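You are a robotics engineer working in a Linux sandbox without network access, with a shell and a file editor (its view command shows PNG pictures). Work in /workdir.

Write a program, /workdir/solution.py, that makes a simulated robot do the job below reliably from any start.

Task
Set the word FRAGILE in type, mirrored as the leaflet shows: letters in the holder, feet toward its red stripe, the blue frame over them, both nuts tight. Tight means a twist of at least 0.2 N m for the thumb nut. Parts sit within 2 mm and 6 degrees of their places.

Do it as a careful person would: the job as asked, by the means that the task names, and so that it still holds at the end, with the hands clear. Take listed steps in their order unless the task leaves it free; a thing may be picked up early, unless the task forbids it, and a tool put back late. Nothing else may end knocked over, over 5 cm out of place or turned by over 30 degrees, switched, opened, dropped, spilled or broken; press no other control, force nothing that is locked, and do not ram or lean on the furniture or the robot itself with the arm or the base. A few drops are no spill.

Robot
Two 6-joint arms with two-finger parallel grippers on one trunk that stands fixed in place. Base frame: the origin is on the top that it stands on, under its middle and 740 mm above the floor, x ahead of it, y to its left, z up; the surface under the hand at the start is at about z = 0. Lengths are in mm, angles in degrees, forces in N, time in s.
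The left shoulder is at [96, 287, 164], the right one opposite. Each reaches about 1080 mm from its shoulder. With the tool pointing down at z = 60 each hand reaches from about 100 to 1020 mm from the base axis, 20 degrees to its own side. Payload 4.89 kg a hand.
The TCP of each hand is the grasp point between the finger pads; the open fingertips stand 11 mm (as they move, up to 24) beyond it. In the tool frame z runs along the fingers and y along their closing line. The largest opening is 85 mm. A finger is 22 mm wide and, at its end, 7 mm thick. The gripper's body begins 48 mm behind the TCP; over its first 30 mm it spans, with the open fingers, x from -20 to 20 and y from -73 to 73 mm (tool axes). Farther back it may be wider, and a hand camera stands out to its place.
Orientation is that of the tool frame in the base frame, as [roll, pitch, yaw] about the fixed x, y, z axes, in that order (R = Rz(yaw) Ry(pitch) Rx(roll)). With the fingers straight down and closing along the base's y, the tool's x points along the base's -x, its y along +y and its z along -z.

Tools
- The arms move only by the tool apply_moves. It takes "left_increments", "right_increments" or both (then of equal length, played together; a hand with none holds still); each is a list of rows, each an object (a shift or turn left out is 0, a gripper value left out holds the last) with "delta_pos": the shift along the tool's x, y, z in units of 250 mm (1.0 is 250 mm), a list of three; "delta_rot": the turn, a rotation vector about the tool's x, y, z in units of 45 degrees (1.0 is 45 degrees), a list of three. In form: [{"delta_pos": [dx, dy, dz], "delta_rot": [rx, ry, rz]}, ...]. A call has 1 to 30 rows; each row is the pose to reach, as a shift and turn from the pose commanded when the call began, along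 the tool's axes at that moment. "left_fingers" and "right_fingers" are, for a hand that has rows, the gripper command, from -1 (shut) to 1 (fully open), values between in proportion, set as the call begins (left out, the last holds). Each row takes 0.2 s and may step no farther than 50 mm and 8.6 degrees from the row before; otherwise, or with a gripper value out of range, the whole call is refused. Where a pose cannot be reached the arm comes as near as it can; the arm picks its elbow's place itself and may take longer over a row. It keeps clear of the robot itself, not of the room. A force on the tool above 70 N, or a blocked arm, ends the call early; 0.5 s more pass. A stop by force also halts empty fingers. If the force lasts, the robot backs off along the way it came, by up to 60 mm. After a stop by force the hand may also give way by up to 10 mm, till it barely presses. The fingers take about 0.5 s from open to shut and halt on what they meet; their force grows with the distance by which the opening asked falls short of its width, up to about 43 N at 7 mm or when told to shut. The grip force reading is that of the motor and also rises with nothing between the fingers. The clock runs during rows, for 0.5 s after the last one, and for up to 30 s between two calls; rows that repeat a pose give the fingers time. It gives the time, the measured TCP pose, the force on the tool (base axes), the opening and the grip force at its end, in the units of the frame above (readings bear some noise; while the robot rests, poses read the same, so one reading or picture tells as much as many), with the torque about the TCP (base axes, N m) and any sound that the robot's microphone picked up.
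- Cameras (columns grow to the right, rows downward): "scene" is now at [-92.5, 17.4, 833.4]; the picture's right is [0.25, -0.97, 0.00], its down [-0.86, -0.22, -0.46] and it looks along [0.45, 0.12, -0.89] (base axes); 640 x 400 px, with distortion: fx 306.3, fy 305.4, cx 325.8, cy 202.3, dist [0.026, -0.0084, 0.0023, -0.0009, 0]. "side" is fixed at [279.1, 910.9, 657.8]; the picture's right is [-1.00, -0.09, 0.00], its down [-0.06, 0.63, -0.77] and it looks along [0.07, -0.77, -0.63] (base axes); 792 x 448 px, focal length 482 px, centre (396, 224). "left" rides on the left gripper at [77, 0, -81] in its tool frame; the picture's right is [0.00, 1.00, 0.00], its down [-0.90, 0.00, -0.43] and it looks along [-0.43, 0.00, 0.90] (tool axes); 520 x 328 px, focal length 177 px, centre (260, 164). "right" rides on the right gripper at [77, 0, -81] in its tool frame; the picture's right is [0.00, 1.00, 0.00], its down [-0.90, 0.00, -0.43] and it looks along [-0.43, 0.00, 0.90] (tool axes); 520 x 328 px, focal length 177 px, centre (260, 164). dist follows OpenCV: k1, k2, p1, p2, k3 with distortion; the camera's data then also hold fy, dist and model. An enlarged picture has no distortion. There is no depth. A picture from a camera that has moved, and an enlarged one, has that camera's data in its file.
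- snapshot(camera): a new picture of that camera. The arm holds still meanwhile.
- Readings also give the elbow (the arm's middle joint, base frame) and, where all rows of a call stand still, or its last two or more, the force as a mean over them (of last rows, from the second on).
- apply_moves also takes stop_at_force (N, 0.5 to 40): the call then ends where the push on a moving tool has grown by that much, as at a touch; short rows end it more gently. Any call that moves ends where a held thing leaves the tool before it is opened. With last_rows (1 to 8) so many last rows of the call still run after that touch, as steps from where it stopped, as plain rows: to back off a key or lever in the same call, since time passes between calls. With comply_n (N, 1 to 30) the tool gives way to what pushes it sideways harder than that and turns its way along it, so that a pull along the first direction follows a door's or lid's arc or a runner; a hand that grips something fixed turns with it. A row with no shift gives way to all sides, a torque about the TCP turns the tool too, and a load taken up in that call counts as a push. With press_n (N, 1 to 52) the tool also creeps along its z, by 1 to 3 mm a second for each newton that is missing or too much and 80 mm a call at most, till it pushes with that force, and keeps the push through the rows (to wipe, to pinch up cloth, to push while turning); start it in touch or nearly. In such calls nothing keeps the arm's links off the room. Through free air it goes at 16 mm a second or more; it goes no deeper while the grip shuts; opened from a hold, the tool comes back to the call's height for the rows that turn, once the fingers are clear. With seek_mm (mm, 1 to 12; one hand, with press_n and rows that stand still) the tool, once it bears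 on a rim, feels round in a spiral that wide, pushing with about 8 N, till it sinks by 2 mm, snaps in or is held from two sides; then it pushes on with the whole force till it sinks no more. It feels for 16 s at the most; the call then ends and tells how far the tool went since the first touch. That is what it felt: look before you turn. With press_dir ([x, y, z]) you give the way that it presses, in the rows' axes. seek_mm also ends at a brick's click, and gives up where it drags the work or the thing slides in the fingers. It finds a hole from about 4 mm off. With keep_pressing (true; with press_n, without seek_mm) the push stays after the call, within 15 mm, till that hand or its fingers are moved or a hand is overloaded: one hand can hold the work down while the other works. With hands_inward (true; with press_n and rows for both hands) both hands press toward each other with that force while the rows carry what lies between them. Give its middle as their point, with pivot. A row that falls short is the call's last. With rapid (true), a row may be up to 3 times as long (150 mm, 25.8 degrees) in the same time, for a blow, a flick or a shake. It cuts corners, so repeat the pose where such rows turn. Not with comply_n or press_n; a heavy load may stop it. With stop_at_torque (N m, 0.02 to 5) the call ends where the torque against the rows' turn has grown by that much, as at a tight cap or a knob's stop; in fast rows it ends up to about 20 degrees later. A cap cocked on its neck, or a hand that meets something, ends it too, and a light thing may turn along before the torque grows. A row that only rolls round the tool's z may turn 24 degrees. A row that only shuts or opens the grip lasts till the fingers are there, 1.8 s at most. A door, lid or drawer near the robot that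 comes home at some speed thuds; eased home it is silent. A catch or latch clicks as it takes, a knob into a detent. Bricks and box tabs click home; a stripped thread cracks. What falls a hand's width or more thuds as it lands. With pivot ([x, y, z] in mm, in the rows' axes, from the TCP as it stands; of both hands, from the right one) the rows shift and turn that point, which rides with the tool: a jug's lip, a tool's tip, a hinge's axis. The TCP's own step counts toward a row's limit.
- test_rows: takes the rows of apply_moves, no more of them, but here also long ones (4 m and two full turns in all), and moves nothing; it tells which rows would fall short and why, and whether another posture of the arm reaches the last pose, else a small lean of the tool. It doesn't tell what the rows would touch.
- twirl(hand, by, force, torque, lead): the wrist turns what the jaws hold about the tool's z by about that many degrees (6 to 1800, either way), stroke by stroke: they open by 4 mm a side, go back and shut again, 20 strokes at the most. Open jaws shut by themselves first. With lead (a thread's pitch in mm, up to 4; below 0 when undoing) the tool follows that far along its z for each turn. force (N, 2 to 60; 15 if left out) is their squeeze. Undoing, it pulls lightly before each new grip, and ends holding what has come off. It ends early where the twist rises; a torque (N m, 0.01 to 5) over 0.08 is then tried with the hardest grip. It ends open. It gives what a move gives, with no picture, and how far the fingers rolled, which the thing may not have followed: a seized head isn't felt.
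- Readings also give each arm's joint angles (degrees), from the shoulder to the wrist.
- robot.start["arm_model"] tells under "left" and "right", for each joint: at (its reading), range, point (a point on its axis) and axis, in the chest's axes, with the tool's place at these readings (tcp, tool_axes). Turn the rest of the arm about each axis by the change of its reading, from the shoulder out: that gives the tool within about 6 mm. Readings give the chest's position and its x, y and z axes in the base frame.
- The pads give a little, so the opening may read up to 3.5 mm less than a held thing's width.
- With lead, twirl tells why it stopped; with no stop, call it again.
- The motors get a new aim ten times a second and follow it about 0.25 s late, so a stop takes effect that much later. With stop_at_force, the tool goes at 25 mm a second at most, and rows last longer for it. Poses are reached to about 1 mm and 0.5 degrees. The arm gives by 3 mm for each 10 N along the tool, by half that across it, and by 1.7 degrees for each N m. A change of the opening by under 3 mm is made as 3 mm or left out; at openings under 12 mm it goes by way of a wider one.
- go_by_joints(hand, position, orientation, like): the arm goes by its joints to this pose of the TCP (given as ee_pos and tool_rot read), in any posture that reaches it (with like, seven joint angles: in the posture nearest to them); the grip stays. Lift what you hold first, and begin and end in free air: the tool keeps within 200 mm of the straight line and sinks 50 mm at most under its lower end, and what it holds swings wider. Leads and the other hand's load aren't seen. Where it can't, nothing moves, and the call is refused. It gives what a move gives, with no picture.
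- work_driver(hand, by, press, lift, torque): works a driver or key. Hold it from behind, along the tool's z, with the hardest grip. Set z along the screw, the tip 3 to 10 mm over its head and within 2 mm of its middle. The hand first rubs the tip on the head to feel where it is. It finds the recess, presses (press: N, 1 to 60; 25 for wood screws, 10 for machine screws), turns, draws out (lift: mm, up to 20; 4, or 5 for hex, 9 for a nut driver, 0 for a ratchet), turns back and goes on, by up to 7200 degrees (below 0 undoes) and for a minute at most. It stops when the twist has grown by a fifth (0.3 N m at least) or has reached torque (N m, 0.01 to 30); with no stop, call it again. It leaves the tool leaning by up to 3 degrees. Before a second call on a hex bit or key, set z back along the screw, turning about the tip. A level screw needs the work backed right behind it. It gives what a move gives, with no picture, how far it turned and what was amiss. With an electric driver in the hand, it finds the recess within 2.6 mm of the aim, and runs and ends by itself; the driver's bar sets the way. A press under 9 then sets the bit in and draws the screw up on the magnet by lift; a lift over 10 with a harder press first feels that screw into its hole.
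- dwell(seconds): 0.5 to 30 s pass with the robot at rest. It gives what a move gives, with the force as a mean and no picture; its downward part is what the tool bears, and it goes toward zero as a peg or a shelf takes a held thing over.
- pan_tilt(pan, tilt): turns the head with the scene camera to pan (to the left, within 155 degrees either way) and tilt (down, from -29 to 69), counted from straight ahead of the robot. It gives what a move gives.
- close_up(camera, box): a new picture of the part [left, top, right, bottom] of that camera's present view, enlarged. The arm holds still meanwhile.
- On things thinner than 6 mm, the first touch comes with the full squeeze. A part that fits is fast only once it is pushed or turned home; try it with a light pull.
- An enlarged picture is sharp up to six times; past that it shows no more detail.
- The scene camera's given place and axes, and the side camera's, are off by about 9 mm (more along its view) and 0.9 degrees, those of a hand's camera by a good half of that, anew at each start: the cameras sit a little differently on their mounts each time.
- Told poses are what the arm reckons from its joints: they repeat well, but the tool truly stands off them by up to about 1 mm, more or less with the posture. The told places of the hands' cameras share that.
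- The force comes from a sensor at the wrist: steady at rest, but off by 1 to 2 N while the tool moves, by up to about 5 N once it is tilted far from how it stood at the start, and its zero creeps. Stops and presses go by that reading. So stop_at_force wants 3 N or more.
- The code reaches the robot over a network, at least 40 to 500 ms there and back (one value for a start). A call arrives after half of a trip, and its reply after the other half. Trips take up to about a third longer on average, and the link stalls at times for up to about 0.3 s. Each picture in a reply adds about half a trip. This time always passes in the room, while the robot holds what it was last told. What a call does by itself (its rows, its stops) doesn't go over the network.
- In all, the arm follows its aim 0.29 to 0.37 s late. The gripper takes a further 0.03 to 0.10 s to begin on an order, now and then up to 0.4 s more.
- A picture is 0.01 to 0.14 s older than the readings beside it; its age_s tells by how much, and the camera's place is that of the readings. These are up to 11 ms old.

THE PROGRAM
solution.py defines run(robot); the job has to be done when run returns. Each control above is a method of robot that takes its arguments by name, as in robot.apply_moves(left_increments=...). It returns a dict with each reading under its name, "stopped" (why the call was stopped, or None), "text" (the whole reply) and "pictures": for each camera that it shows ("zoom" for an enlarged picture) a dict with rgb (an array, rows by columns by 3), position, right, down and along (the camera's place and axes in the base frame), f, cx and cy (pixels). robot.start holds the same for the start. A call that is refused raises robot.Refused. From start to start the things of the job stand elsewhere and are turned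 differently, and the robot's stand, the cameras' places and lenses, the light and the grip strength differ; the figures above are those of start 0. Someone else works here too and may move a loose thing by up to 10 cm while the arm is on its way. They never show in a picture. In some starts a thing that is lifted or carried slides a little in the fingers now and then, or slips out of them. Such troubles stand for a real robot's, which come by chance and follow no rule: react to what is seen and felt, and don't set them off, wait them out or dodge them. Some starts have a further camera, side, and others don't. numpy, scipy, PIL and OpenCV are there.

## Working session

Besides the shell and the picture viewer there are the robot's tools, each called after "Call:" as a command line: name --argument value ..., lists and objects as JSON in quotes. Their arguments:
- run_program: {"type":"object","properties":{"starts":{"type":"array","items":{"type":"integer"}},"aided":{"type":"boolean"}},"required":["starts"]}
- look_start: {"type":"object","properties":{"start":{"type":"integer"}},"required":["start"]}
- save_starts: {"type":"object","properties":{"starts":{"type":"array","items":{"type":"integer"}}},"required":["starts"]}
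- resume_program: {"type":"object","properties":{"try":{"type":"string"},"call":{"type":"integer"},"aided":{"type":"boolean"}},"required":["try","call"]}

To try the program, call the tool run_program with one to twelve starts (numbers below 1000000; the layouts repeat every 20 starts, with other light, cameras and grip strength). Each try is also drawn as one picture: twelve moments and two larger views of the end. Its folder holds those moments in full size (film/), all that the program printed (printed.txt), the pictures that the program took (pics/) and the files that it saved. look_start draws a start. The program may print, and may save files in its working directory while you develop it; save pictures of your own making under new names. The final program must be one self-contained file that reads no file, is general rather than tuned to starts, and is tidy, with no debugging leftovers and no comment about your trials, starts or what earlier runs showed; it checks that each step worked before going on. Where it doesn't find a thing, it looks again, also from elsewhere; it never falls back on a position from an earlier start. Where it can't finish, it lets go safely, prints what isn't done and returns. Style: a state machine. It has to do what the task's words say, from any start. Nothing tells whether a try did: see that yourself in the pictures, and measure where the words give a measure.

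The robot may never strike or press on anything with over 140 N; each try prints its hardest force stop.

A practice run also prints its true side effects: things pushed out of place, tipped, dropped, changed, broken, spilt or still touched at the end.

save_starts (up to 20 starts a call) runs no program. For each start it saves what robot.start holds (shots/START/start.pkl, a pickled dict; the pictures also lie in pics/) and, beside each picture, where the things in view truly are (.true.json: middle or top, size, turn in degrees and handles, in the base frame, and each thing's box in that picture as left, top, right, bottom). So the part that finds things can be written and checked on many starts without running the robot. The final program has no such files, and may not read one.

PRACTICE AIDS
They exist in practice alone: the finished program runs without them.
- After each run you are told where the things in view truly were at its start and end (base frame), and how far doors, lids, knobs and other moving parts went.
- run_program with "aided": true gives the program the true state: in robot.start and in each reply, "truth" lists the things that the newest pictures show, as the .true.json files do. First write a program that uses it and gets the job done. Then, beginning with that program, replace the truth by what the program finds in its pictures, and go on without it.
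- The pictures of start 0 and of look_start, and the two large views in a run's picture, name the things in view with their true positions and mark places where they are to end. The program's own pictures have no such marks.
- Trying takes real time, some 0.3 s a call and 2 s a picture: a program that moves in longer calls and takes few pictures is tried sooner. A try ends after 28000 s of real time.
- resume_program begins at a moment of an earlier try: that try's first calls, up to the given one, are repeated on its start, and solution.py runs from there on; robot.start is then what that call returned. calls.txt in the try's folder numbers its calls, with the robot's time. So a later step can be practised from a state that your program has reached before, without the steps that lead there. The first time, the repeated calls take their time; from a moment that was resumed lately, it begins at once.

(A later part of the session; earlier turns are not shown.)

```bash
cd /workdir/dev; ls; wc -l parts/*.py; cat parts/00_head.py parts/10_poses.py parts/20_camera.py parts/30_shapes.py
```

```text
base.py
data
ds.py
g1.py
g2.py
g3.py
geo.py
kin.py
lay.py
lg.sh
mk.sh
mont.py
ortho.py
parts
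refit.py
rv.py
sub.py
t1.py
t10.py
t11.py
t12.py
t13.py
t14.py
t15.py
t16.py
t17.py
t18.py
t19.py
t2.py
t20.py
t21.py
t22.py
t23.py
t24.py
t3.py
t4.py
t5.py
t6.py
t7.py
t8.py
t9.py
tail_dbg.py
truth.py
x1.py
x1run.py
x2run.py
x3run.py
x4run.py
   24 parts/00_head.py
   71 parts/10_poses.py
   90 parts/20_camera.py
  154 parts/30_shapes.py
  141 parts/32_match.py
  217 parts/33_recognise.py
   85 parts/34_overview.py
  165 parts/40_bench.py
  242 parts/50_arm.py
  213 parts/60_plan.py
  438 parts/70_job.py
 1840 total
"""Sets FRAGILE in the type holder, lays the frame over it and tightens both thumb nuts.

Lengths are in mm, angles in degrees, and poses are 4 x 4 matrices in the base frame.
"""
import copy
import itertools
from dataclasses import dataclass, replace
from enum import Enum

import cv2
import numpy as np
from scipy import ndimage
from scipy.spatial import ConvexHull
from scipy.spatial.transform import Rotation

WORD = 'FRAGILE'
X, Y, Z = np.eye(3)
inv = np.linalg.inv


class Setback(Exception):
    """A step didn't work."""


# ---------------------------------------------------------------- poses

def length(v):
    return np.linalg.norm(v, axis=-1)


def unit(v):
    return v / np.maximum(length(v), 1e-12)[..., None]


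def cross(a, b):
    return np.array([a[1] * b[2] - a[2] * b[1], a[2] * b[0] - a[0] * b[2], a[0] * b[1] - a[1] * b[0]])


def shift(x=0.0, y=0.0, z=0.0):
    pose = np.eye(4)
    pose[:3, 3] = x, y, z
    return pose


def twist(step):
    """The pose of a shift (first three values) and a rotation vector (last three)."""
    pose = shift(*step[:3])
    pose[:3, :3] = cv2.Rodrigues(np.radians(step[3:]))[0]
    return pose


def untwist(pose):
    return np.r_[pose[:3, 3], Rotation.from_matrix(pose[:3, :3]).as_rotvec(degrees=True)]


def turn(axis, degrees):
    return twist(np.r_[0, 0, 0, axis * float(degrees)])


def axes(x, z, origin):
    """The pose with this z axis and an x axis as near as may be to the one given."""
    y = unit(cross(z, x))
    pose = shift(*origin)
    pose[:3, :3] = np.column_stack([cross(y, z), y, z])
    return pose


def moved(pose, points):
    return np.asarray(points) @ pose[:3, :3].T + pose[:3, 3]


def gap(a, b):
    """Distance and angle between two poses."""
    step = inv(a) @ b
    return length(step[:3, 3]), np.degrees(np.arccos(np.clip((np.trace(step) - 2) / 2, -1, 1)))


def angle(a, b):
    return np.degrees(np.arccos(np.clip(a @ b, -1, 1)))


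def level(degrees):
    return np.array([np.cos(np.radians(degrees)), np.sin(np.radians(degrees)), 0.0])


def levelled(pose):
    """The pose laid flat on the table."""
    return axes(pose[:3, 0], Z, pose[:3, 3] * (1, 1, 0))


def raised(pose, height):
    """The pose, lifted to this height if it is lower."""
    return shift(z=max(0.0, height - pose[2, 3])) @ pose


# ---------------------------------------------------------------- cameras

def camera_pose(picture):
    return axes(np.asarray(picture['right']), unit(np.asarray(picture['along'])), picture['position'])


class Camera:
    """A camera that rides on something; `error` is how it truly sits against the place that it tells."""

    def __init__(self, robot, name, carrier, spread):
        self.robot, self.name, self.carrier, self.spread = robot, name, carrier, spread
        picture = robot.snapshot(camera=name)['pictures'][name]
        self.size = np.array(picture['rgb'].shape[1::-1], float)
        self.focal, self.centre = picture['f'], np.array([picture['cx'], picture['cy']])
        self.mount = inv(carrier()) @ camera_pose(picture)
        self.error, self.calibrated = np.eye(4), False

    def pixels(self, points):
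        local = moved(inv(self.carrier() @ self.mount @ self.error), points)
        return self.centre + self.focal * local[..., :2] / np.maximum(local[..., 2:], 1)

    def enlarge(self, pixel, zoom):
        size = self.size / np.clip(zoom, 1.01, 6)
        corner = np.clip(pixel - size / 2, 0, self.size - size - 0.01)
        reply = self.robot.close_up(camera=self.name, box=np.r_[corner, corner + size].tolist())
        picture = reply['pictures']['zoom']
        return View(picture['rgb'], camera_pose(picture), picture['f'], (picture['cx'], picture['cy']), self)

    def look(self, point, zoom):
        return self.enlarge(self.pixels(point), zoom)


class View:
    """A picture without distortion and the pose of its camera (x right, y down, z along the view)."""

    def __init__(self, rgb, told, focal, centre, camera):
        self.told, self.focal, self.centre, self.camera = told, focal, np.asarray(centre), camera
        self.size = np.array(rgb.shape[1::-1])
        self.screens = []    # shapes, with their poses, that hide what lies behind them
        self.tones = np.log(cv2.GaussianBlur(rgb.astype(np.float32), (0, 0), 0.7) + 6)

    @property
    def pose(self):
        return self.told @ self.camera.error

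    @property
    def tool(self):
        return self.told @ inv(self.camera.mount)

    @property
    def eye(self):
        return self.pose[:3, 3]

    def pixels(self, points):
        local = moved(inv(self.pose), points)
        return self.centre + self.focal * local[..., :2] / np.maximum(local[..., 2:], 1)

    def margin(self, points):
        """How far inside the picture the points lie, in pixels."""
        return (self.size / 2 - np.abs(self.pixels(points) - self.size / 2)).min(-1)

    def shows(self, points, screens=()):
        shown = self.margin(points) > 3
        for shape, pose in [*self.screens, *screens]:
            shown &= shape.strike(moved(inv(pose), self.eye), moved(inv(pose), points))[0] > 1
        return shown

    def sample(self, points):
        """Logarithmic colours seen at a grid of points."""
        where = (self.pixels(points) - 0.5).astype(np.float32)
        return cv2.remap(self.tones, where, None, cv2.INTER_LINEAR, borderMode=cv2.BORDER_REPLICATE)

    def bluish(self):
        """This view with nothing left in it but what is blue."""
        red, green, blue = np.moveaxis(np.exp(self.tones), 2, 0)
        view = copy.copy(self)
        view.tones = np.dstack([np.log(np.maximum(np.minimum(blue - 1.3 * red, blue - 1.1 * green), 0) + 12)] * 3)
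        return view

    def onto(self, points, height):
        """Where the lines of sight through the points meet this height."""
        eye = self.eye
        return eye + (points - eye) * (height - eye[2]) / (points[..., 2:] - eye[2])


def grid(xs, ys, z=0.0):
    """Points with x along the first index and y along the second."""
    return np.stack(np.broadcast_arrays(np.asarray(xs, float)[:, None], np.asarray(ys, float)[None], z), -1)


# ---------------------------------------------------------------- shapes

BRONZE, BRASS, STEEL, STUD, DIVIDER, BLUE, BLACK = range(7)
CREASES = np.array([0.6, 0.4, 0.5, 0.0, 0.2, 0.5, 0.0])    # how well an edge shows between two faces of one stuff

PITCH, FLOOR, PAD_TOP, STUD_PLACE, STUD_TOP = 24.0, 14.0, 23.0, 123.0, 40.0
PLATE_TOP, LETTER_HEIGHT, FRAME_HEIGHT, NUT_HEIGHT, BOARD_HEIGHT = 33.0, 36.0, 8.0, 13.0, 6.0


def oblong(x0, x1, y0, y1):
    return [(x0, y0), (x1, y0), (x1, y1), (x0, y1)]


def ring(radius, x=0.0, sides=12):
    return [radius * level(360 * k / sides)[:2] + (x, 0) for k in range(sides)]


def prism(outline, bottom, top, stuff):
    return np.array([(x, y, z) for z in (bottom, top) for x, y in outline], float), stuff


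class Shape:
    """Convex solids, each given as (corners, stuff), with points along their edges."""

    def __init__(self, solids, spacing=2.0):
        self.solids = solids
        self.corners = np.vstack([corners for corners, _ in solids])
        self.middle = (self.corners.min(0) + self.corners.max(0)) / 2
        self.stuffs = np.array([stuff for _, stuff in solids])
        faces, samples = [], []
        for corners, _ in solids:
            planes = np.unique(np.round(ConvexHull(corners).equations, 5), axis=0)
            faces.append(planes)
            on = (np.abs(corners @ planes[:, :3].T + planes[:, 3]) < 0.01).astype(int)
            for a, b in corners[np.argwhere(np.triu(on @ on.T, 1) >= 2)]:
                count = int(round(length(b - a) / spacing + 0.15))
                samples += [np.r_[a + (b - a) * (k + 0.5) / count, (b - a) / count] for k in range(count)]
        self.planes = np.array([np.resize(planes, (max(map(len, faces)), 4)) for planes in faces])
        self.points, self.steps = np.hsplit(np.array(samples), 2)

    def boxes(self, pose, radius=0.0):
        """Its solids as blocks for a Room."""
        return [(pose @ shift(*(corners.max(0) + corners.min(0)) / 2), np.ptp(corners, axis=0) / 2, radius)
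                for corners, stuff in self.solids if stuff not in (BLACK, DIVIDER)]

    def placed(self, pose):
        return [(moved(pose, corners), stuff) for corners, stuff in self.solids]

    def strike(self, eye, targets):
        """Where rays from the eye through the targets first meet it: share of the way, stuff and normal."""
        normals = self.planes[..., :3].astype(np.float32)
        rate = ((targets - eye).astype(np.float32) @ normals.reshape(-1, 3).T).reshape(-1, *normals.shape[:2])
        share = -(normals @ eye + self.planes[..., 3]).astype(np.float32) / np.where(rate == 0, 1e-9, rate)
        entries = np.where(rate < 0, share, 0)
        entry = entries.max(2)
        entry[(entry > np.where(rate < 0, 9, share).min(2)) | (entry <= 0)] = 9
        rays, solid = np.arange(len(targets)), entry.argmin(1)
        share = entry[rays, solid]
        return share, np.where(share < 9, self.stuffs[solid], -1), normals[solid, entries[rays, solid].argmax(1)]

    def outline(self, pose, view, screens=()):
        """Edge points that show in the view, their steps along the edge, and their weights."""
        eye = moved(inv(pose), view.eye)
        inside = view.shows(moved(pose, self.points), screens)
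        points, steps = self.points[inside], self.steps[inside]
        aside = np.cross(steps, unit(points - eye))
        (near, stuff, normal), (near2, stuff2, normal2) = (
            self.strike(eye, points + side * unit(aside)) for side in (-0.12, 0.12))
        distance = length(points - eye)
        crease = ((normal * normal2).sum(1) < 0.8) | (np.abs(near - near2) * distance > 3)
        weights = np.where(stuff != stuff2, 1, crease * CREASES[stuff]) * length(aside)
        weights *= np.abs(np.minimum(near, near2) - 1) * distance < 1.2
        return points[weights > 0.1], steps[weights > 0.1], weights[weights > 0.1]


STEM, MIDDLE_STEM = oblong(4, 8, -10, 10), oblong(-2, 2, -10, 10)
TOP_BAR, MIDDLE_BAR, FOOT_BAR = oblong(-8, 8, 6, 10), oblong(-5, 8, -2, 2), oblong(-8, 8, -10, -6)
BOWL = [oblong(-4, 8, 6, 10), oblong(-4, 8, -2, 2), [(-4, 10), (-8, 7), (-8, 1), (-4, -2)]]
GLYPHS = {    # mirrored, as they stand on the type
    'F': [STEM, TOP_BAR, MIDDLE_BAR],
    'R': [STEM, *BOWL, [(-4.2, -2), (-0.3, -2), (-4, -10), (-8, -10)]],
    'A': [[(-8, -10), (-2, 10), (2, 10), (-4, -10)], [(8, -10), (2, 10), (-2, 10), (4, -10)], oblong(-4, 4, -6, -2)],
    'G': [oblong(-7, 4, 6, 10), [(4, 10), (8, 6.5), (8, -6.5), (4, -10)], oblong(-4, 4, -10, -6),
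          [(-4, -10), (-8, -7), (-8, 1), (-4, 1)], oblong(-5, 0, -2.2, 1)],
    'I': [MIDDLE_STEM],
    'L': [STEM, FOOT_BAR],
    'E': [STEM, TOP_BAR, MIDDLE_BAR, FOOT_BAR],
    'P': [STEM, *BOWL],
    'T': [MIDDLE_STEM, TOP_BAR],
}
TYPE_BODY = [prism(oblong(-10.3, 10.3, -17.7, 17.7), 0, 8, BRONZE), prism(oblong(-10.3, 10.3, -12.4, 12.4), 8, 31, BRONZE),
             prism(oblong(-9.5, 9.5, -11.6, 11.6), 31, PLATE_TOP, BRASS)]
SHAPES = {name: Shape(TYPE_BODY + [prism(stroke, PLATE_TOP, LETTER_HEIGHT, BLACK) for stroke in strokes])
          for name, strokes in GLYPHS.items()}
SHAPES['letter'] = Shape(TYPE_BODY)
SHAPES['nut'] = Shape([prism(ring(13), 4, NUT_HEIGHT, BRASS), prism(ring(7), 0, 4, BRASS),
                       prism(ring(3.2), -0.05, NUT_HEIGHT + 0.05, BLACK)])


def frame_solids():
    """The frame: x runs along it, and its window is bevelled underneath."""
    def section(inner, outer):
        return (outer, 0), (outer, FRAME_HEIGHT), (inner, FRAME_HEIGHT), (inner, 1), (inner + 1.5, 0)

    solids = []
    for s in (-1, 1):
        solids.append((np.array([(x, s * y, z) for x in (-136, 136) for y, z in section(13.5, 23.9)]), BLUE))
        solids.append((np.array([(s * x, y, z) for y in (-18, 18) for x, z in section(84.9, 136)]), BLUE))
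        solids.append(prism(ring(3.8, s * STUD_PLACE), -0.05, FRAME_HEIGHT + 0.05, BLACK))
    return solids


def holder_solids():
    """The holder: x runs along it and its red stripe is on the side toward -y."""
    solids = [prism(oblong(-139.1, 139.1, -26.9, 26.9), 0, FLOOR, STEEL)]
    for s in (-1, 1):
        solids.append(prism(oblong(s * 111.2, s * 134.5, -21.8, 21.8), FLOOR, PAD_TOP, STEEL))
        rail = ((18.25, FLOOR), (25.4, FLOOR), (25.4, 21.3), (19.3, 21.3), (18.25, 18.3))
        solids.append((np.array([(x, s * y, z) for x in (-83.9, 83.9) for y, z in rail]), STEEL))
        stud = ((3, PAD_TOP), (3, STUD_TOP - 1), (2.1, STUD_TOP))
        solids.append((np.array([(*spot, z) for radius, z in stud for spot in ring(radius, s * STUD_PLACE, 8)]), STUD))
    for k in range(len(WORD) + 1):
        roof = ((-1.2, FLOOR), (1.2, FLOOR), (1.2, 17.4), (0, 20.3), (-1.2, 17.4))
        solids.append((np.array([((k - 3.5) * PITCH + x, y, z) for y in (-19, 19) for x, z in roof]), DIVIDER))
    return solids


SHAPES['frame'] = Shape(frame_solids(), 3.0)
SHAPES['holder'] = Shape(holder_solids(), 3.5)


def finger_reach(opening):
    """How far the fingertips stand beyond the TCP."""
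    return 11.1 + 0.96 * (np.sqrt(57.15 ** 2 - (opening / 2 - 4.9) ** 2) - 43.04)


def finger_pads(opening):
    """The two pads in the tool frame."""
    tip = finger_reach(opening)
    face = [(s * x, tip - back) for s in (-1, 1) for x, back in ((11.1, 37.5), (11.1, 3.7), (8, 0))]
    return Shape([(np.array([(x, s * (opening / 2 + y), z) for x, z in face for y in layer]), stuff)
                  for s in (-1, 1) for layer, stuff in (((0.1, 1.3), BLACK), ((1.3, 6.4), STEEL))], 1.5)


def finger_screen(opening):
    """All of the hand that its camera sees, drawn generously, in the tool frame."""
    tip, half = finger_reach(opening), opening / 2
    pad = [(11.7, half - 0.4, half + 7, tip + 0.5), (11.7, half - 0.4, half + 12, tip - 12),
           (11.7, half - 0.4, half + 16, tip - 39)]
    links = [(20, half + 3, half + 13, tip - 38), (20, half - 1, half + 36, tip - 46), (20, 0, 73, -75)]
    return Shape([(np.array([(x * wide, s * y, z) for wide, *ys, z in sections for x in (-1, 1) for y in ys]), BLACK)
                  for s in (-1, 1) for sections in (pad, links)], 9)
```

```bash
cd /workdir/dev; cat parts/32_match.py parts/33_recognise.py
```

```text
# ---------------------------------------------------------------- matching shapes to pictures

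LEVEL = (5, 5, 0.01, 0.01, 0.01, 3)    # the spread of something that lies flat on the table
FIXED = (0.001,) * 6


def edge_offsets(view, points, steps, reach):
    """For edge points in the base frame: the picture's normals, the nearest good edge along them and its strength."""
    pixels = view.pixels(points)
    along = unit(view.pixels(points + 0.05 * steps) - pixels)
    normals = along[:, ::-1] * (1, -1)
    scale = view.focal / moved(inv(view.pose), points)[:, 2]
    span = np.maximum(reach * scale, 1.5)
    offsets = np.arange(-np.ceil(span.max()) - 1, np.ceil(span.max()) + 1.1, 0.5)
    line = pixels[:, None] + normals[:, None] * offsets[:, None] - 0.5
    profile = sum(cv2.remap(view.tones, (line + side * along[:, None]).astype(np.float32), None, cv2.INTER_LINEAR,
                            borderMode=cv2.BORDER_REPLICATE) for side in (-1.5, 0, 1.5)) / 3
    slope = length(np.exp(profile[:, 2:]) - np.exp(profile[:, :-2]))
    before, here, after = slope[:, :-2], slope[:, 1:-1], slope[:, 2:]
    peaks = offsets[2:-2] + 0.25 * np.clip((before - after) / np.minimum(before - 2 * here + after, -1e-6), -1, 1)
    contrast = length(profile[:, 3:-1] - profile[:, 1:-3])
    strength = contrast ** 2 / (contrast ** 2 + 0.05 ** 2) * (here > before) * (here >= after)
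    merit = strength * contrast ** 0.25 * np.exp(-0.5 * (peaks / (0.6 * span[:, None])) ** 2)
    rows, best = np.arange(len(points)), merit.argmax(1)
    offset = peaks[rows, best]
    return normals, pixels + normals * offset[:, None], offset / scale, strength[rows, best] * (np.abs(offset) < span)


@dataclass(eq=False)
class Fit:
    pose: np.ndarray
    share: float       # of the edges that should show, the share that does
    evidence: float    # the length of edges that show, less a charge for those that don't


def fit(shape, pose, views, spread, reaches=(2.5, 1.5, 1.0, 0.7), basis=np.eye(4), camera=None, screens=()):
    """Moves a shape onto the edges in the views.

    `spread` is how far it may be off along and about the axes of `basis`. A camera, if given, is corrected as well.
    """
    pivot = np.array(basis)
    pivot[:3, 3] = moved(pose, shape.middle)
    start, state = pose, np.zeros(12)
    mounted = untwist(camera.error) if camera else np.zeros(6)
    stiffness = 1 / np.r_[spread, camera.spread if camera else [1e-4] * 6] ** 2
    state[6:], outlines = mounted, []
    for count, reach in enumerate(reaches):
        if count % 2 == 0:
            outlines = [(view, *shape.outline(pose, view, screens)) for view in views]
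            outlines = [outline for outline in outlines if len(outline[1]) > 3]
        if not outlines:
            return Fit(pose, 0.0, 0.0)
        slopes, misses, weights = [], [], []
        for view, points, steps, weight in outlines:
            points, eye = moved(pose, points), view.pose
            normals, _, offset, strength = edge_offsets(view, points, steps @ pose[:3, :3].T, reach)
            seen = moved(inv(eye), points)
            push = np.c_[normals, -(normals * seen[:, :2]).sum(1) / seen[:, 2]]
            local = push @ eye[:3, :3].T @ pivot[:3, :3]
            arm = (points - moved(pose, shape.middle)) @ pivot[:3, :3]
            slopes.append(np.c_[local, np.radians(np.cross(arm, local)), -push, -np.radians(np.cross(seen, push))])
            misses.append(offset)
            weights.append(weight * strength)
        slopes, misses, weights = np.vstack(slopes), np.concatenate(misses), np.concatenate(weights)
        step = np.zeros(12)
        for tolerance in (0.8, 0.5, 0.3, 0.3):
            trust = 2 * weights / (1 + ((misses - slopes @ step) / (tolerance * reach)) ** 2)
            step = np.linalg.solve(slopes.T * trust @ slopes + np.diag(stiffness),
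                                   slopes.T * trust @ misses - stiffness * state)
        state += step
        pose = pivot @ twist(state[:6]) @ inv(pivot) @ start
        if camera:
            camera.error = twist(state[6:])
    shown = (weights * np.exp(-0.5 * ((misses - slopes @ step) / 0.45) ** 2)).sum()
    expected = sum(outline[3].sum() for outline in outlines)
    return Fit(pose, shown / expected, (shown - 0.35 * expected) / len(outlines))


class Patch:
    """A view laid onto a level square, with maps of how clearly edges run there in each of twelve directions."""

    def __init__(self, view, centre, half, scale):
        self.view, self.centre, self.half, self.scale = view, centre, half, scale
        span = np.arange(-half, half, 1 / scale)
        points = grid(span, span) + centre
        self.tones = view.sample(points)
        dx, dy = np.gradient(cv2.GaussianBlur(self.tones, (0, 0), 0.8), axis=(0, 1))
        total = (dx * dx + dy * dy).sum(2)
        facing = ((dx * dx - dy * dy) + 2j * dx * dy).sum(2) / (total + 1e-9)
        clear = total / (total + 0.06 ** 2) * (view.margin(points) > 2)
        maps = [clear * np.maximum(-(facing * np.exp(-2j * np.pi * k / 12)).real, 0) ** 3 for k in range(12)]
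        self.maps = [edges - 0.6 * cv2.blur(edges, (15, 15)) - 0.08 for edges in maps]

    def cells(self, points):
        return ((self.view.onto(points, self.centre[2]) - self.centre)[:, :2] + self.half) * self.scale

    def slide(self, shape, poses, reach, screens=()):
        """Slides a shape over the patch from each of the poses; gives the poses reached, the best first."""
        side = int(reach * self.scale)
        maps = np.pad(np.array(self.maps, np.float32), ((0, 0), (side, side), (side, side)))
        windows = np.lib.stride_tricks.sliding_window_view(maps, (2 * side + 1,) * 2, (1, 2))
        results = []
        for pose in poses:
            points, steps, weights = shape.outline(pose, self.view, screens)
            cells = self.cells(moved(pose, points))
            along = self.cells(moved(pose, points + steps)) - cells
            ways = np.round(np.arctan2(along[:, 1], along[:, 0]) * 12 / np.pi).astype(int) % 12
            i, j = np.clip(np.round(cells).astype(int), 0, len(self.tones) - 1).T
            scores = np.tensordot(weights.astype(np.float32), windows[ways, i, j], 1)
            best = np.array(np.unravel_index(scores.argmax(), scores.shape))
            results.append((scores.max(), shift(*(best - side) / self.scale) @ pose))
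        return [pose for _, pose in sorted(results, key=lambda result: -result[0])]


def locate(shape, pose, view, reach, turns=(0,), spread=(4, 4, 1, 0.3, 0.3, 2), screens=()):
    """Finds a long shape in one view within reach of a pose."""
    patch = Patch(view, moved(pose, shape.middle), 160 + reach, 1.2)
    for radius, ways in ((reach, turns), (4, (-1, -0.5, 0, 0.5, 1))):
        pose = patch.slide(shape, [pose @ turn(Z, way) for way in ways], radius, screens)[0]
    return fit(shape, pose, [view], spread, (2, 1.5, 1, 0.7), screens=screens)


def calibrate(view, opening):
    """Finds how a hand camera truly sits from where it sees the finger pads; gives the share that matched."""
    camera, pads = view.camera, finger_pads(opening)
    view.told, view.screens, camera.error = camera.mount, [], np.eye(4)
    poses = [shift(z=z) @ turn(Z, roll) for z in range(-20, 21, 2) for roll in (-1, 0, 1)]
    camera.error = inv(Patch(view, pads.middle, 95, 2).slide(pads, poses, 22)[0] @ camera.mount) @ camera.mount
    return fit(pads, np.eye(4), [view], FIXED, (1.5, 1.5, 1, 1, 0.7, 0.5), camera=camera).share


def stripe_redness(pose, views):
    """How red the holder's side toward -y is, or None if no view shows that side."""
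    points = moved(pose, grid(range(-80, 81, 8), [0]) + [0, -27, 6])
    tones = []
    for view in views:
        showing = (view.margin(points) > 3) & (unit(view.eye - points) @ -pose[:3, 1] > 0.12)
        tones += list(view.sample(points)[showing])
    return np.median(np.array(tones) @ [1, -1, 0]) if len(tones) > 3 else None


# ---------------------------------------------------------------- telling the small parts

LOOSE, FLAT = (4, 4, 2.5, 5, 5, 5), (4, 4, 0.6, 0.2, 0.2, 5)
INK = (1, 0, -0.7)
FACE_POINTS = grid(np.arange(-9, 9.1, 0.5), np.arange(-11, 11.1, 0.5), PLATE_TOP)


@dataclass(eq=False)
class Sighting:
    kind: str    # a key of SHAPES; 'letter' is one whose face can't be read
    pose: np.ndarray
    share: float
    evidence: float
    inspected: bool = False    # by a hand camera

    @property
    def middle(self):
        return moved(self.pose, SHAPES[self.kind].middle)


def resting(shape, pose, spot):
    """A shape in this attitude with its middle over a spot and its lowest corner level with it."""
    return shift(*(spot - moved(pose, shape.middle))[:2], spot[2] - moved(pose, shape.corners)[:, 2].min()) @ pose


def tilted(pose, pivot, most, step):
    """The pose, and the poses that come of tilting it every way about a point."""
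    span = np.arange(-most, most + 1, step)
    return [shift(*pivot) @ twist(np.r_[0, 0, 0, x, y, 0]) @ shift(*-pivot) @ pose
            for x in span for y in span if np.hypot(x, y) <= most + 0.3 * step]


def lustre(tones):
    """High on the bronze of a letter's face, low on its black stroke."""
    return np.float32(tones @ INK)


def face_matches(view, spot, reach):
    """Letters standing near a spot whose faces match the view, as (score, name, pose), the best first."""
    scale, half, height, matches = 1.25, 24, 34.5, {}
    span = np.arange(-reach - half / scale, reach + half / scale, 1 / scale)
    for yaw in range(0, 360, 10):
        place = shift(*spot) @ turn(Z, yaw)
        seen = lustre(view.sample(moved(place, grid(span, span, height))))
        sight = moved(inv(place), view.eye) - height * Z

        def drawn(outlines, bottom, top):
            canvas = np.zeros((8 * half + 4,) * 2, np.float32)
            for outline in outlines:
                spots = np.vstack([outline + (height - z) * sight[:2] / sight[2] for z in (bottom, top)])
                cv2.fillConvexPoly(canvas, cv2.convexHull(np.int32(4 * (spots[:, ::-1] * scale + half) + 2)), 1)
            return cv2.resize(canvas, (2 * half + 1,) * 2, interpolation=cv2.INTER_AREA)

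        body = np.maximum(drawn([oblong(-9, 9, -11, 11)], 20, PLATE_TOP), drawn([oblong(-8, 8, -10, 10)], 34, 36))
        mean, square = (cv2.matchTemplate(power, body, cv2.TM_CCORR) / body.sum() for power in (seen, seen * seen))
        deviation = np.sqrt(np.maximum(square - mean * mean, 0.005))
        for name, strokes in GLYPHS.items():
            face = drawn(strokes, PLATE_TOP, LETTER_HEIGHT)
            darker = mean - cv2.matchTemplate(seen, face, cv2.TM_CCORR) / face.sum()
            scores = darker / deviation / np.sqrt(body.sum() / face.sum() - 1)
            i, j = np.unravel_index(scores.argmax(), scores.shape)
            if scores[i, j] > matches.get((name, yaw // 90), (-1,))[0]:
                matches[name, yaw // 90] = float(scores[i, j]), name, place @ shift(span[i + half], span[j + half])
    return sorted(matches.values(), key=lambda match: -match[0])


def read_face(pose, view):
    """The letter on the face of a piece of type as (score, lead over the next best, name, pose), or None."""
    eye, points = moved(inv(pose), view.eye), FACE_POINTS.reshape(-1, 3)
    if angle(unit(eye - PLATE_TOP * Z), Z) > 62 or view.shows(moved(pose, points)).mean() < 0.95:
        return None
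    seen = lustre(view.sample(moved(pose, FACE_POINTS))).ravel()
    readings = []
    for name, way in itertools.product(GLYPHS, (0, 180)):
        if name != 'I' or not way:
            stuff = SHAPES[name].strike(moved(turn(Z, way), eye), moved(turn(Z, way), points))[1]
            face = cv2.GaussianBlur(np.float32(stuff != BLACK).reshape(FACE_POINTS.shape[:2]), (0, 0), 1)
            readings.append((np.corrcoef(face.ravel(), seen)[0, 1], name, pose @ turn(Z, way)))
    (score, name, pose), (second, _, _) = sorted(readings, key=lambda reading: -reading[0])[:2]
    return score, score - second, name, pose


def tint(sighting, view):
    """Warmth and yellowness of the metal of a part, as the view shows it."""
    shape, eye = SHAPES[sighting.kind], moved(inv(sighting.pose), view.eye)
    points = shape.middle + 0.8 * (shape.points - shape.middle)
    points = moved(sighting.pose, points[shape.strike(eye, points)[1] != BLACK])
    red, green, blue = view.sample(points[None])[0].T
    return np.median(red - blue), np.percentile(green - blue, 30)


def flattened(shape, pose, eye):
    """Poses in which a part would rest flat on the table or a board and look much the same from the eye."""
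    up = max((side * axis for axis in pose[:3, :3].T for side in (-1, 1)), key=lambda axis: axis[2])
    if angle(up, Z) > 28:
        return []
    corners = moved(pose, shape.corners)
    top = moved(pose, shape.middle) + up * np.ptp(corners @ up) / 2
    pose = shift(*top) @ turn(unit(cross(up, Z)), angle(up, Z)) @ shift(*-top) @ pose
    lowest = moved(pose, shape.corners)[:, 2].min()
    return [shift(*(eye - top) * (height - lowest) / (eye - top)[2]) @ pose
            for height in (0, BOARD_HEIGHT) if abs(height - lowest) < 12]


def examine(kind, pose, views):
    """Fits a part to the views, taking it to rest flat unless it fits clearly better at a tilt."""
    shape, reaches = SHAPES[kind], (2, 1.5, 1, 0.7)
    free = fit(shape, pose, views, LOOSE, reaches)
    free.evidence = 0.92 * free.evidence - 3
    fits = [free] + [fit(shape, flat, views, FLAT, reaches) for flat in flattened(shape, free.pose, views[-1].eye)]
    best = max(fits, key=lambda found: found.evidence)
    return Sighting(kind, best.pose, best.share, best.evidence)


def best_of(sightings, count=1):
    return sorted(filter(None, sightings), key=lambda sighting: -sighting.evidence)[:count]


def retilted(sighting, patch, pivot):
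    """The best fit of a part among all tilts about one of its points."""
    poses = patch.slide(SHAPES[sighting.kind], tilted(sighting.pose, moved(sighting.pose, pivot), 20, 5), 2)
    return best_of([sighting] + [examine(sighting.kind, pose, [patch.view]) for pose in poses[:2]])[0]


def named(sighting, view):
    """A sighting of a letter under the name that its face bears, or None if that can't be read."""
    score, lead, name, pose = read_face(sighting.pose, view) or (0, 0, None, None)
    if score < 0.75 or lead < 0.04:
        return None
    return sighting if name == sighting.kind and gap(pose, sighting.pose)[1] < 90 else examine(name, pose, [view])


def recognise(view, spot, reach, taken=()):
    """The letter or nut that rests within reach of a spot and apart from the places taken, or None."""
    patch = Patch(view, spot + 17 * Z, reach + 40, 2)

    def tried(guesses):
        sightings = [examine(kind, pose, [view]) for kind, pose in guesses]
        return [found for found in sightings if all(length((found.middle - place)[:2]) > 17 for place in taken)]

    def lying(kind, attitudes, count):
        poses = [resting(SHAPES[kind], attitude, spot) for attitude in attitudes]
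        return tried((kind, pose) for pose in patch.slide(SHAPES[kind], poses, reach)[:count])

    standing = tried((name, pose) for score, name, pose in face_matches(view, spot, reach)[:8] if score > 0.5)
    letters = best_of(named(retilted(found, patch, LETTER_HEIGHT * Z), view) for found in best_of(standing))
    if letters and letters[0].share > 0.62:
        return letters[0]
    attitudes = [turn(Z, 15), turn(X, 180), *tilted(np.eye(4), np.zeros(3), 45, 15)]
    nuts = lying('nut', attitudes + [turn(level(way), 90) for way in range(0, 360, 15)], 5)
    for found in best_of(found for found in nuts if tint(found, view)[1] > 0.6 and found.share > 0.6):
        return found
    fallen = [found for attitude in (turn(Y, 90), turn(Y, 74), turn(Y, 106), turn(X, 101), turn(X, 180))
              for found in lying('letter', [turn(Z, yaw) @ attitude for yaw in range(0, 360, 10)], 3)]
    fallen = [retilted(found, patch, SHAPES['letter'].middle) for found in best_of(fallen, 2) if found.share > 0.45]
    letters += [named(found, view) or found for found in fallen if tint(found, view)[0] > 0.28]
    return next((found for found in best_of(letters) if found.share > 0.6 and found.evidence > 45), None)


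def fit_part(kind, pose, views, spread, basis=np.eye(4)):
    """Fits a part; the frame goes by its colour first, so that it doesn't catch on the edges of other things."""
    if kind != 'frame':
        return fit(SHAPES[kind], pose, views, spread, basis=basis)
    pose = fit(SHAPES[kind], pose, [view.bluish() for view in views], spread, (5, 4, 3, 2, 1.5, 1.5), basis).pose
    return fit(SHAPES[kind], pose, views, spread, (1.3, 1, 0.7, 0.7), basis)


def best_fit(fits):
    return max(fits, key=lambda found: found.share)


def find_frame(pose, view, reach):
    """The frame within reach of a pose: lying much as expected, or else at any height and tilt."""
    shape, spread = SHAPES['frame'], (5, 5, 6, 4, 4, 2)
    patch = Patch(view.bluish(), moved(pose, shape.middle), 160 + reach, 1.2)
    pose = patch.slide(shape, [pose @ turn(Z, way) for way in range(-8, 9, 2)], reach)[0]
    found = fit_part('frame', pose, [view], spread)
    if found.share > 0.65:
        return found
    flat = levelled(pose)[:3, :3]
    guesses = [axes(flat[:, 0], Z, view.onto(pose[:3, 3], height)) @ twist(np.r_[0, 0, 0, roll, pitch, 0])
               for height in range(4, 60, 13) for roll in range(-60, 61, 15) for pitch in (-10, 0, 10)]
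    fits = [fit_part('frame', guess, [view], spread) for guess in patch.slide(shape, guesses, 12)[:10]]
    return best_fit(fit_part('frame', best.pose, [view], spread) for best in (found, best_fit(fits)))


def refit(part, views, reach):
    """A part looked for anew within reach of its pose in the last view and fitted to all of them, or None."""
    shape, view = SHAPES[part.kind], views[-1]
    if part.kind == 'frame':
        pose = fit(shape, find_frame(part.pose, view, reach).pose, views, (3, 3, 3, 2, 1, 1)).pose
    else:
        pose = Patch(view, part.middle, reach + 40, 2).slide(shape, [part.pose], reach)[0]
        pose = examine(part.kind, pose, views).pose
        for height in (0, BOARD_HEIGHT):
            rise = height - moved(pose, shape.corners)[:, 2].min()
            if abs(rise) < 2.5:
                pose = shift(*(view.eye - part.middle) * rise / (view.eye - part.middle)[2]) @ pose
    found = fit(shape, pose, [view], (2, 2, 0.01, 0.01, 0.01, 1), (1.5, 1, 0.7))
    return replace(part, pose=found.pose, share=found.share, evidence=found.evidence) if found.share > 0.45 else None


def in_fingers(kind, grip, view):
    """Fits a part that was taken with this grip, though it may since have slid down or swung between the pads."""
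    shape, tool = SHAPES[kind], view.tool
    drops = {'frame': (0, 4), 'nut': range(0, 9, 2)}.get(kind, range(0, 19, 2))
    firm, slack = (1.5, 0.25, 1.5, 0.4, 0.4, 0.4), (3, 0.4, 3, 0.5, 3, 0.5)
    slid = best_fit(fit_part(kind, shift(z=-drop) @ tool @ inv(grip), [view], firm, tool) for drop in drops)
    if slid.share > (0.65 if kind == 'frame' else 0.84):
        return slid
    swings = [shift(z=-drop) @ tool @ shift(z=18) @ turn(Y, way) @ shift(z=-18) @ inv(grip)
              for drop in drops[::2] for way in (0, *np.outer((3, 7, *range(12, 85, 8)), (-1, 1)).flat)]
    patch = Patch(view, moved(slid.pose, shape.middle), np.ptp(shape.corners) / 2 + 40, 2)
    swung = best_fit(fit_part(kind, pose, [view], slack, tool) for pose in patch.slide(shape, swings, 12)[:6])
    return swung if swung.share > slid.share + 0.06 else slid
```

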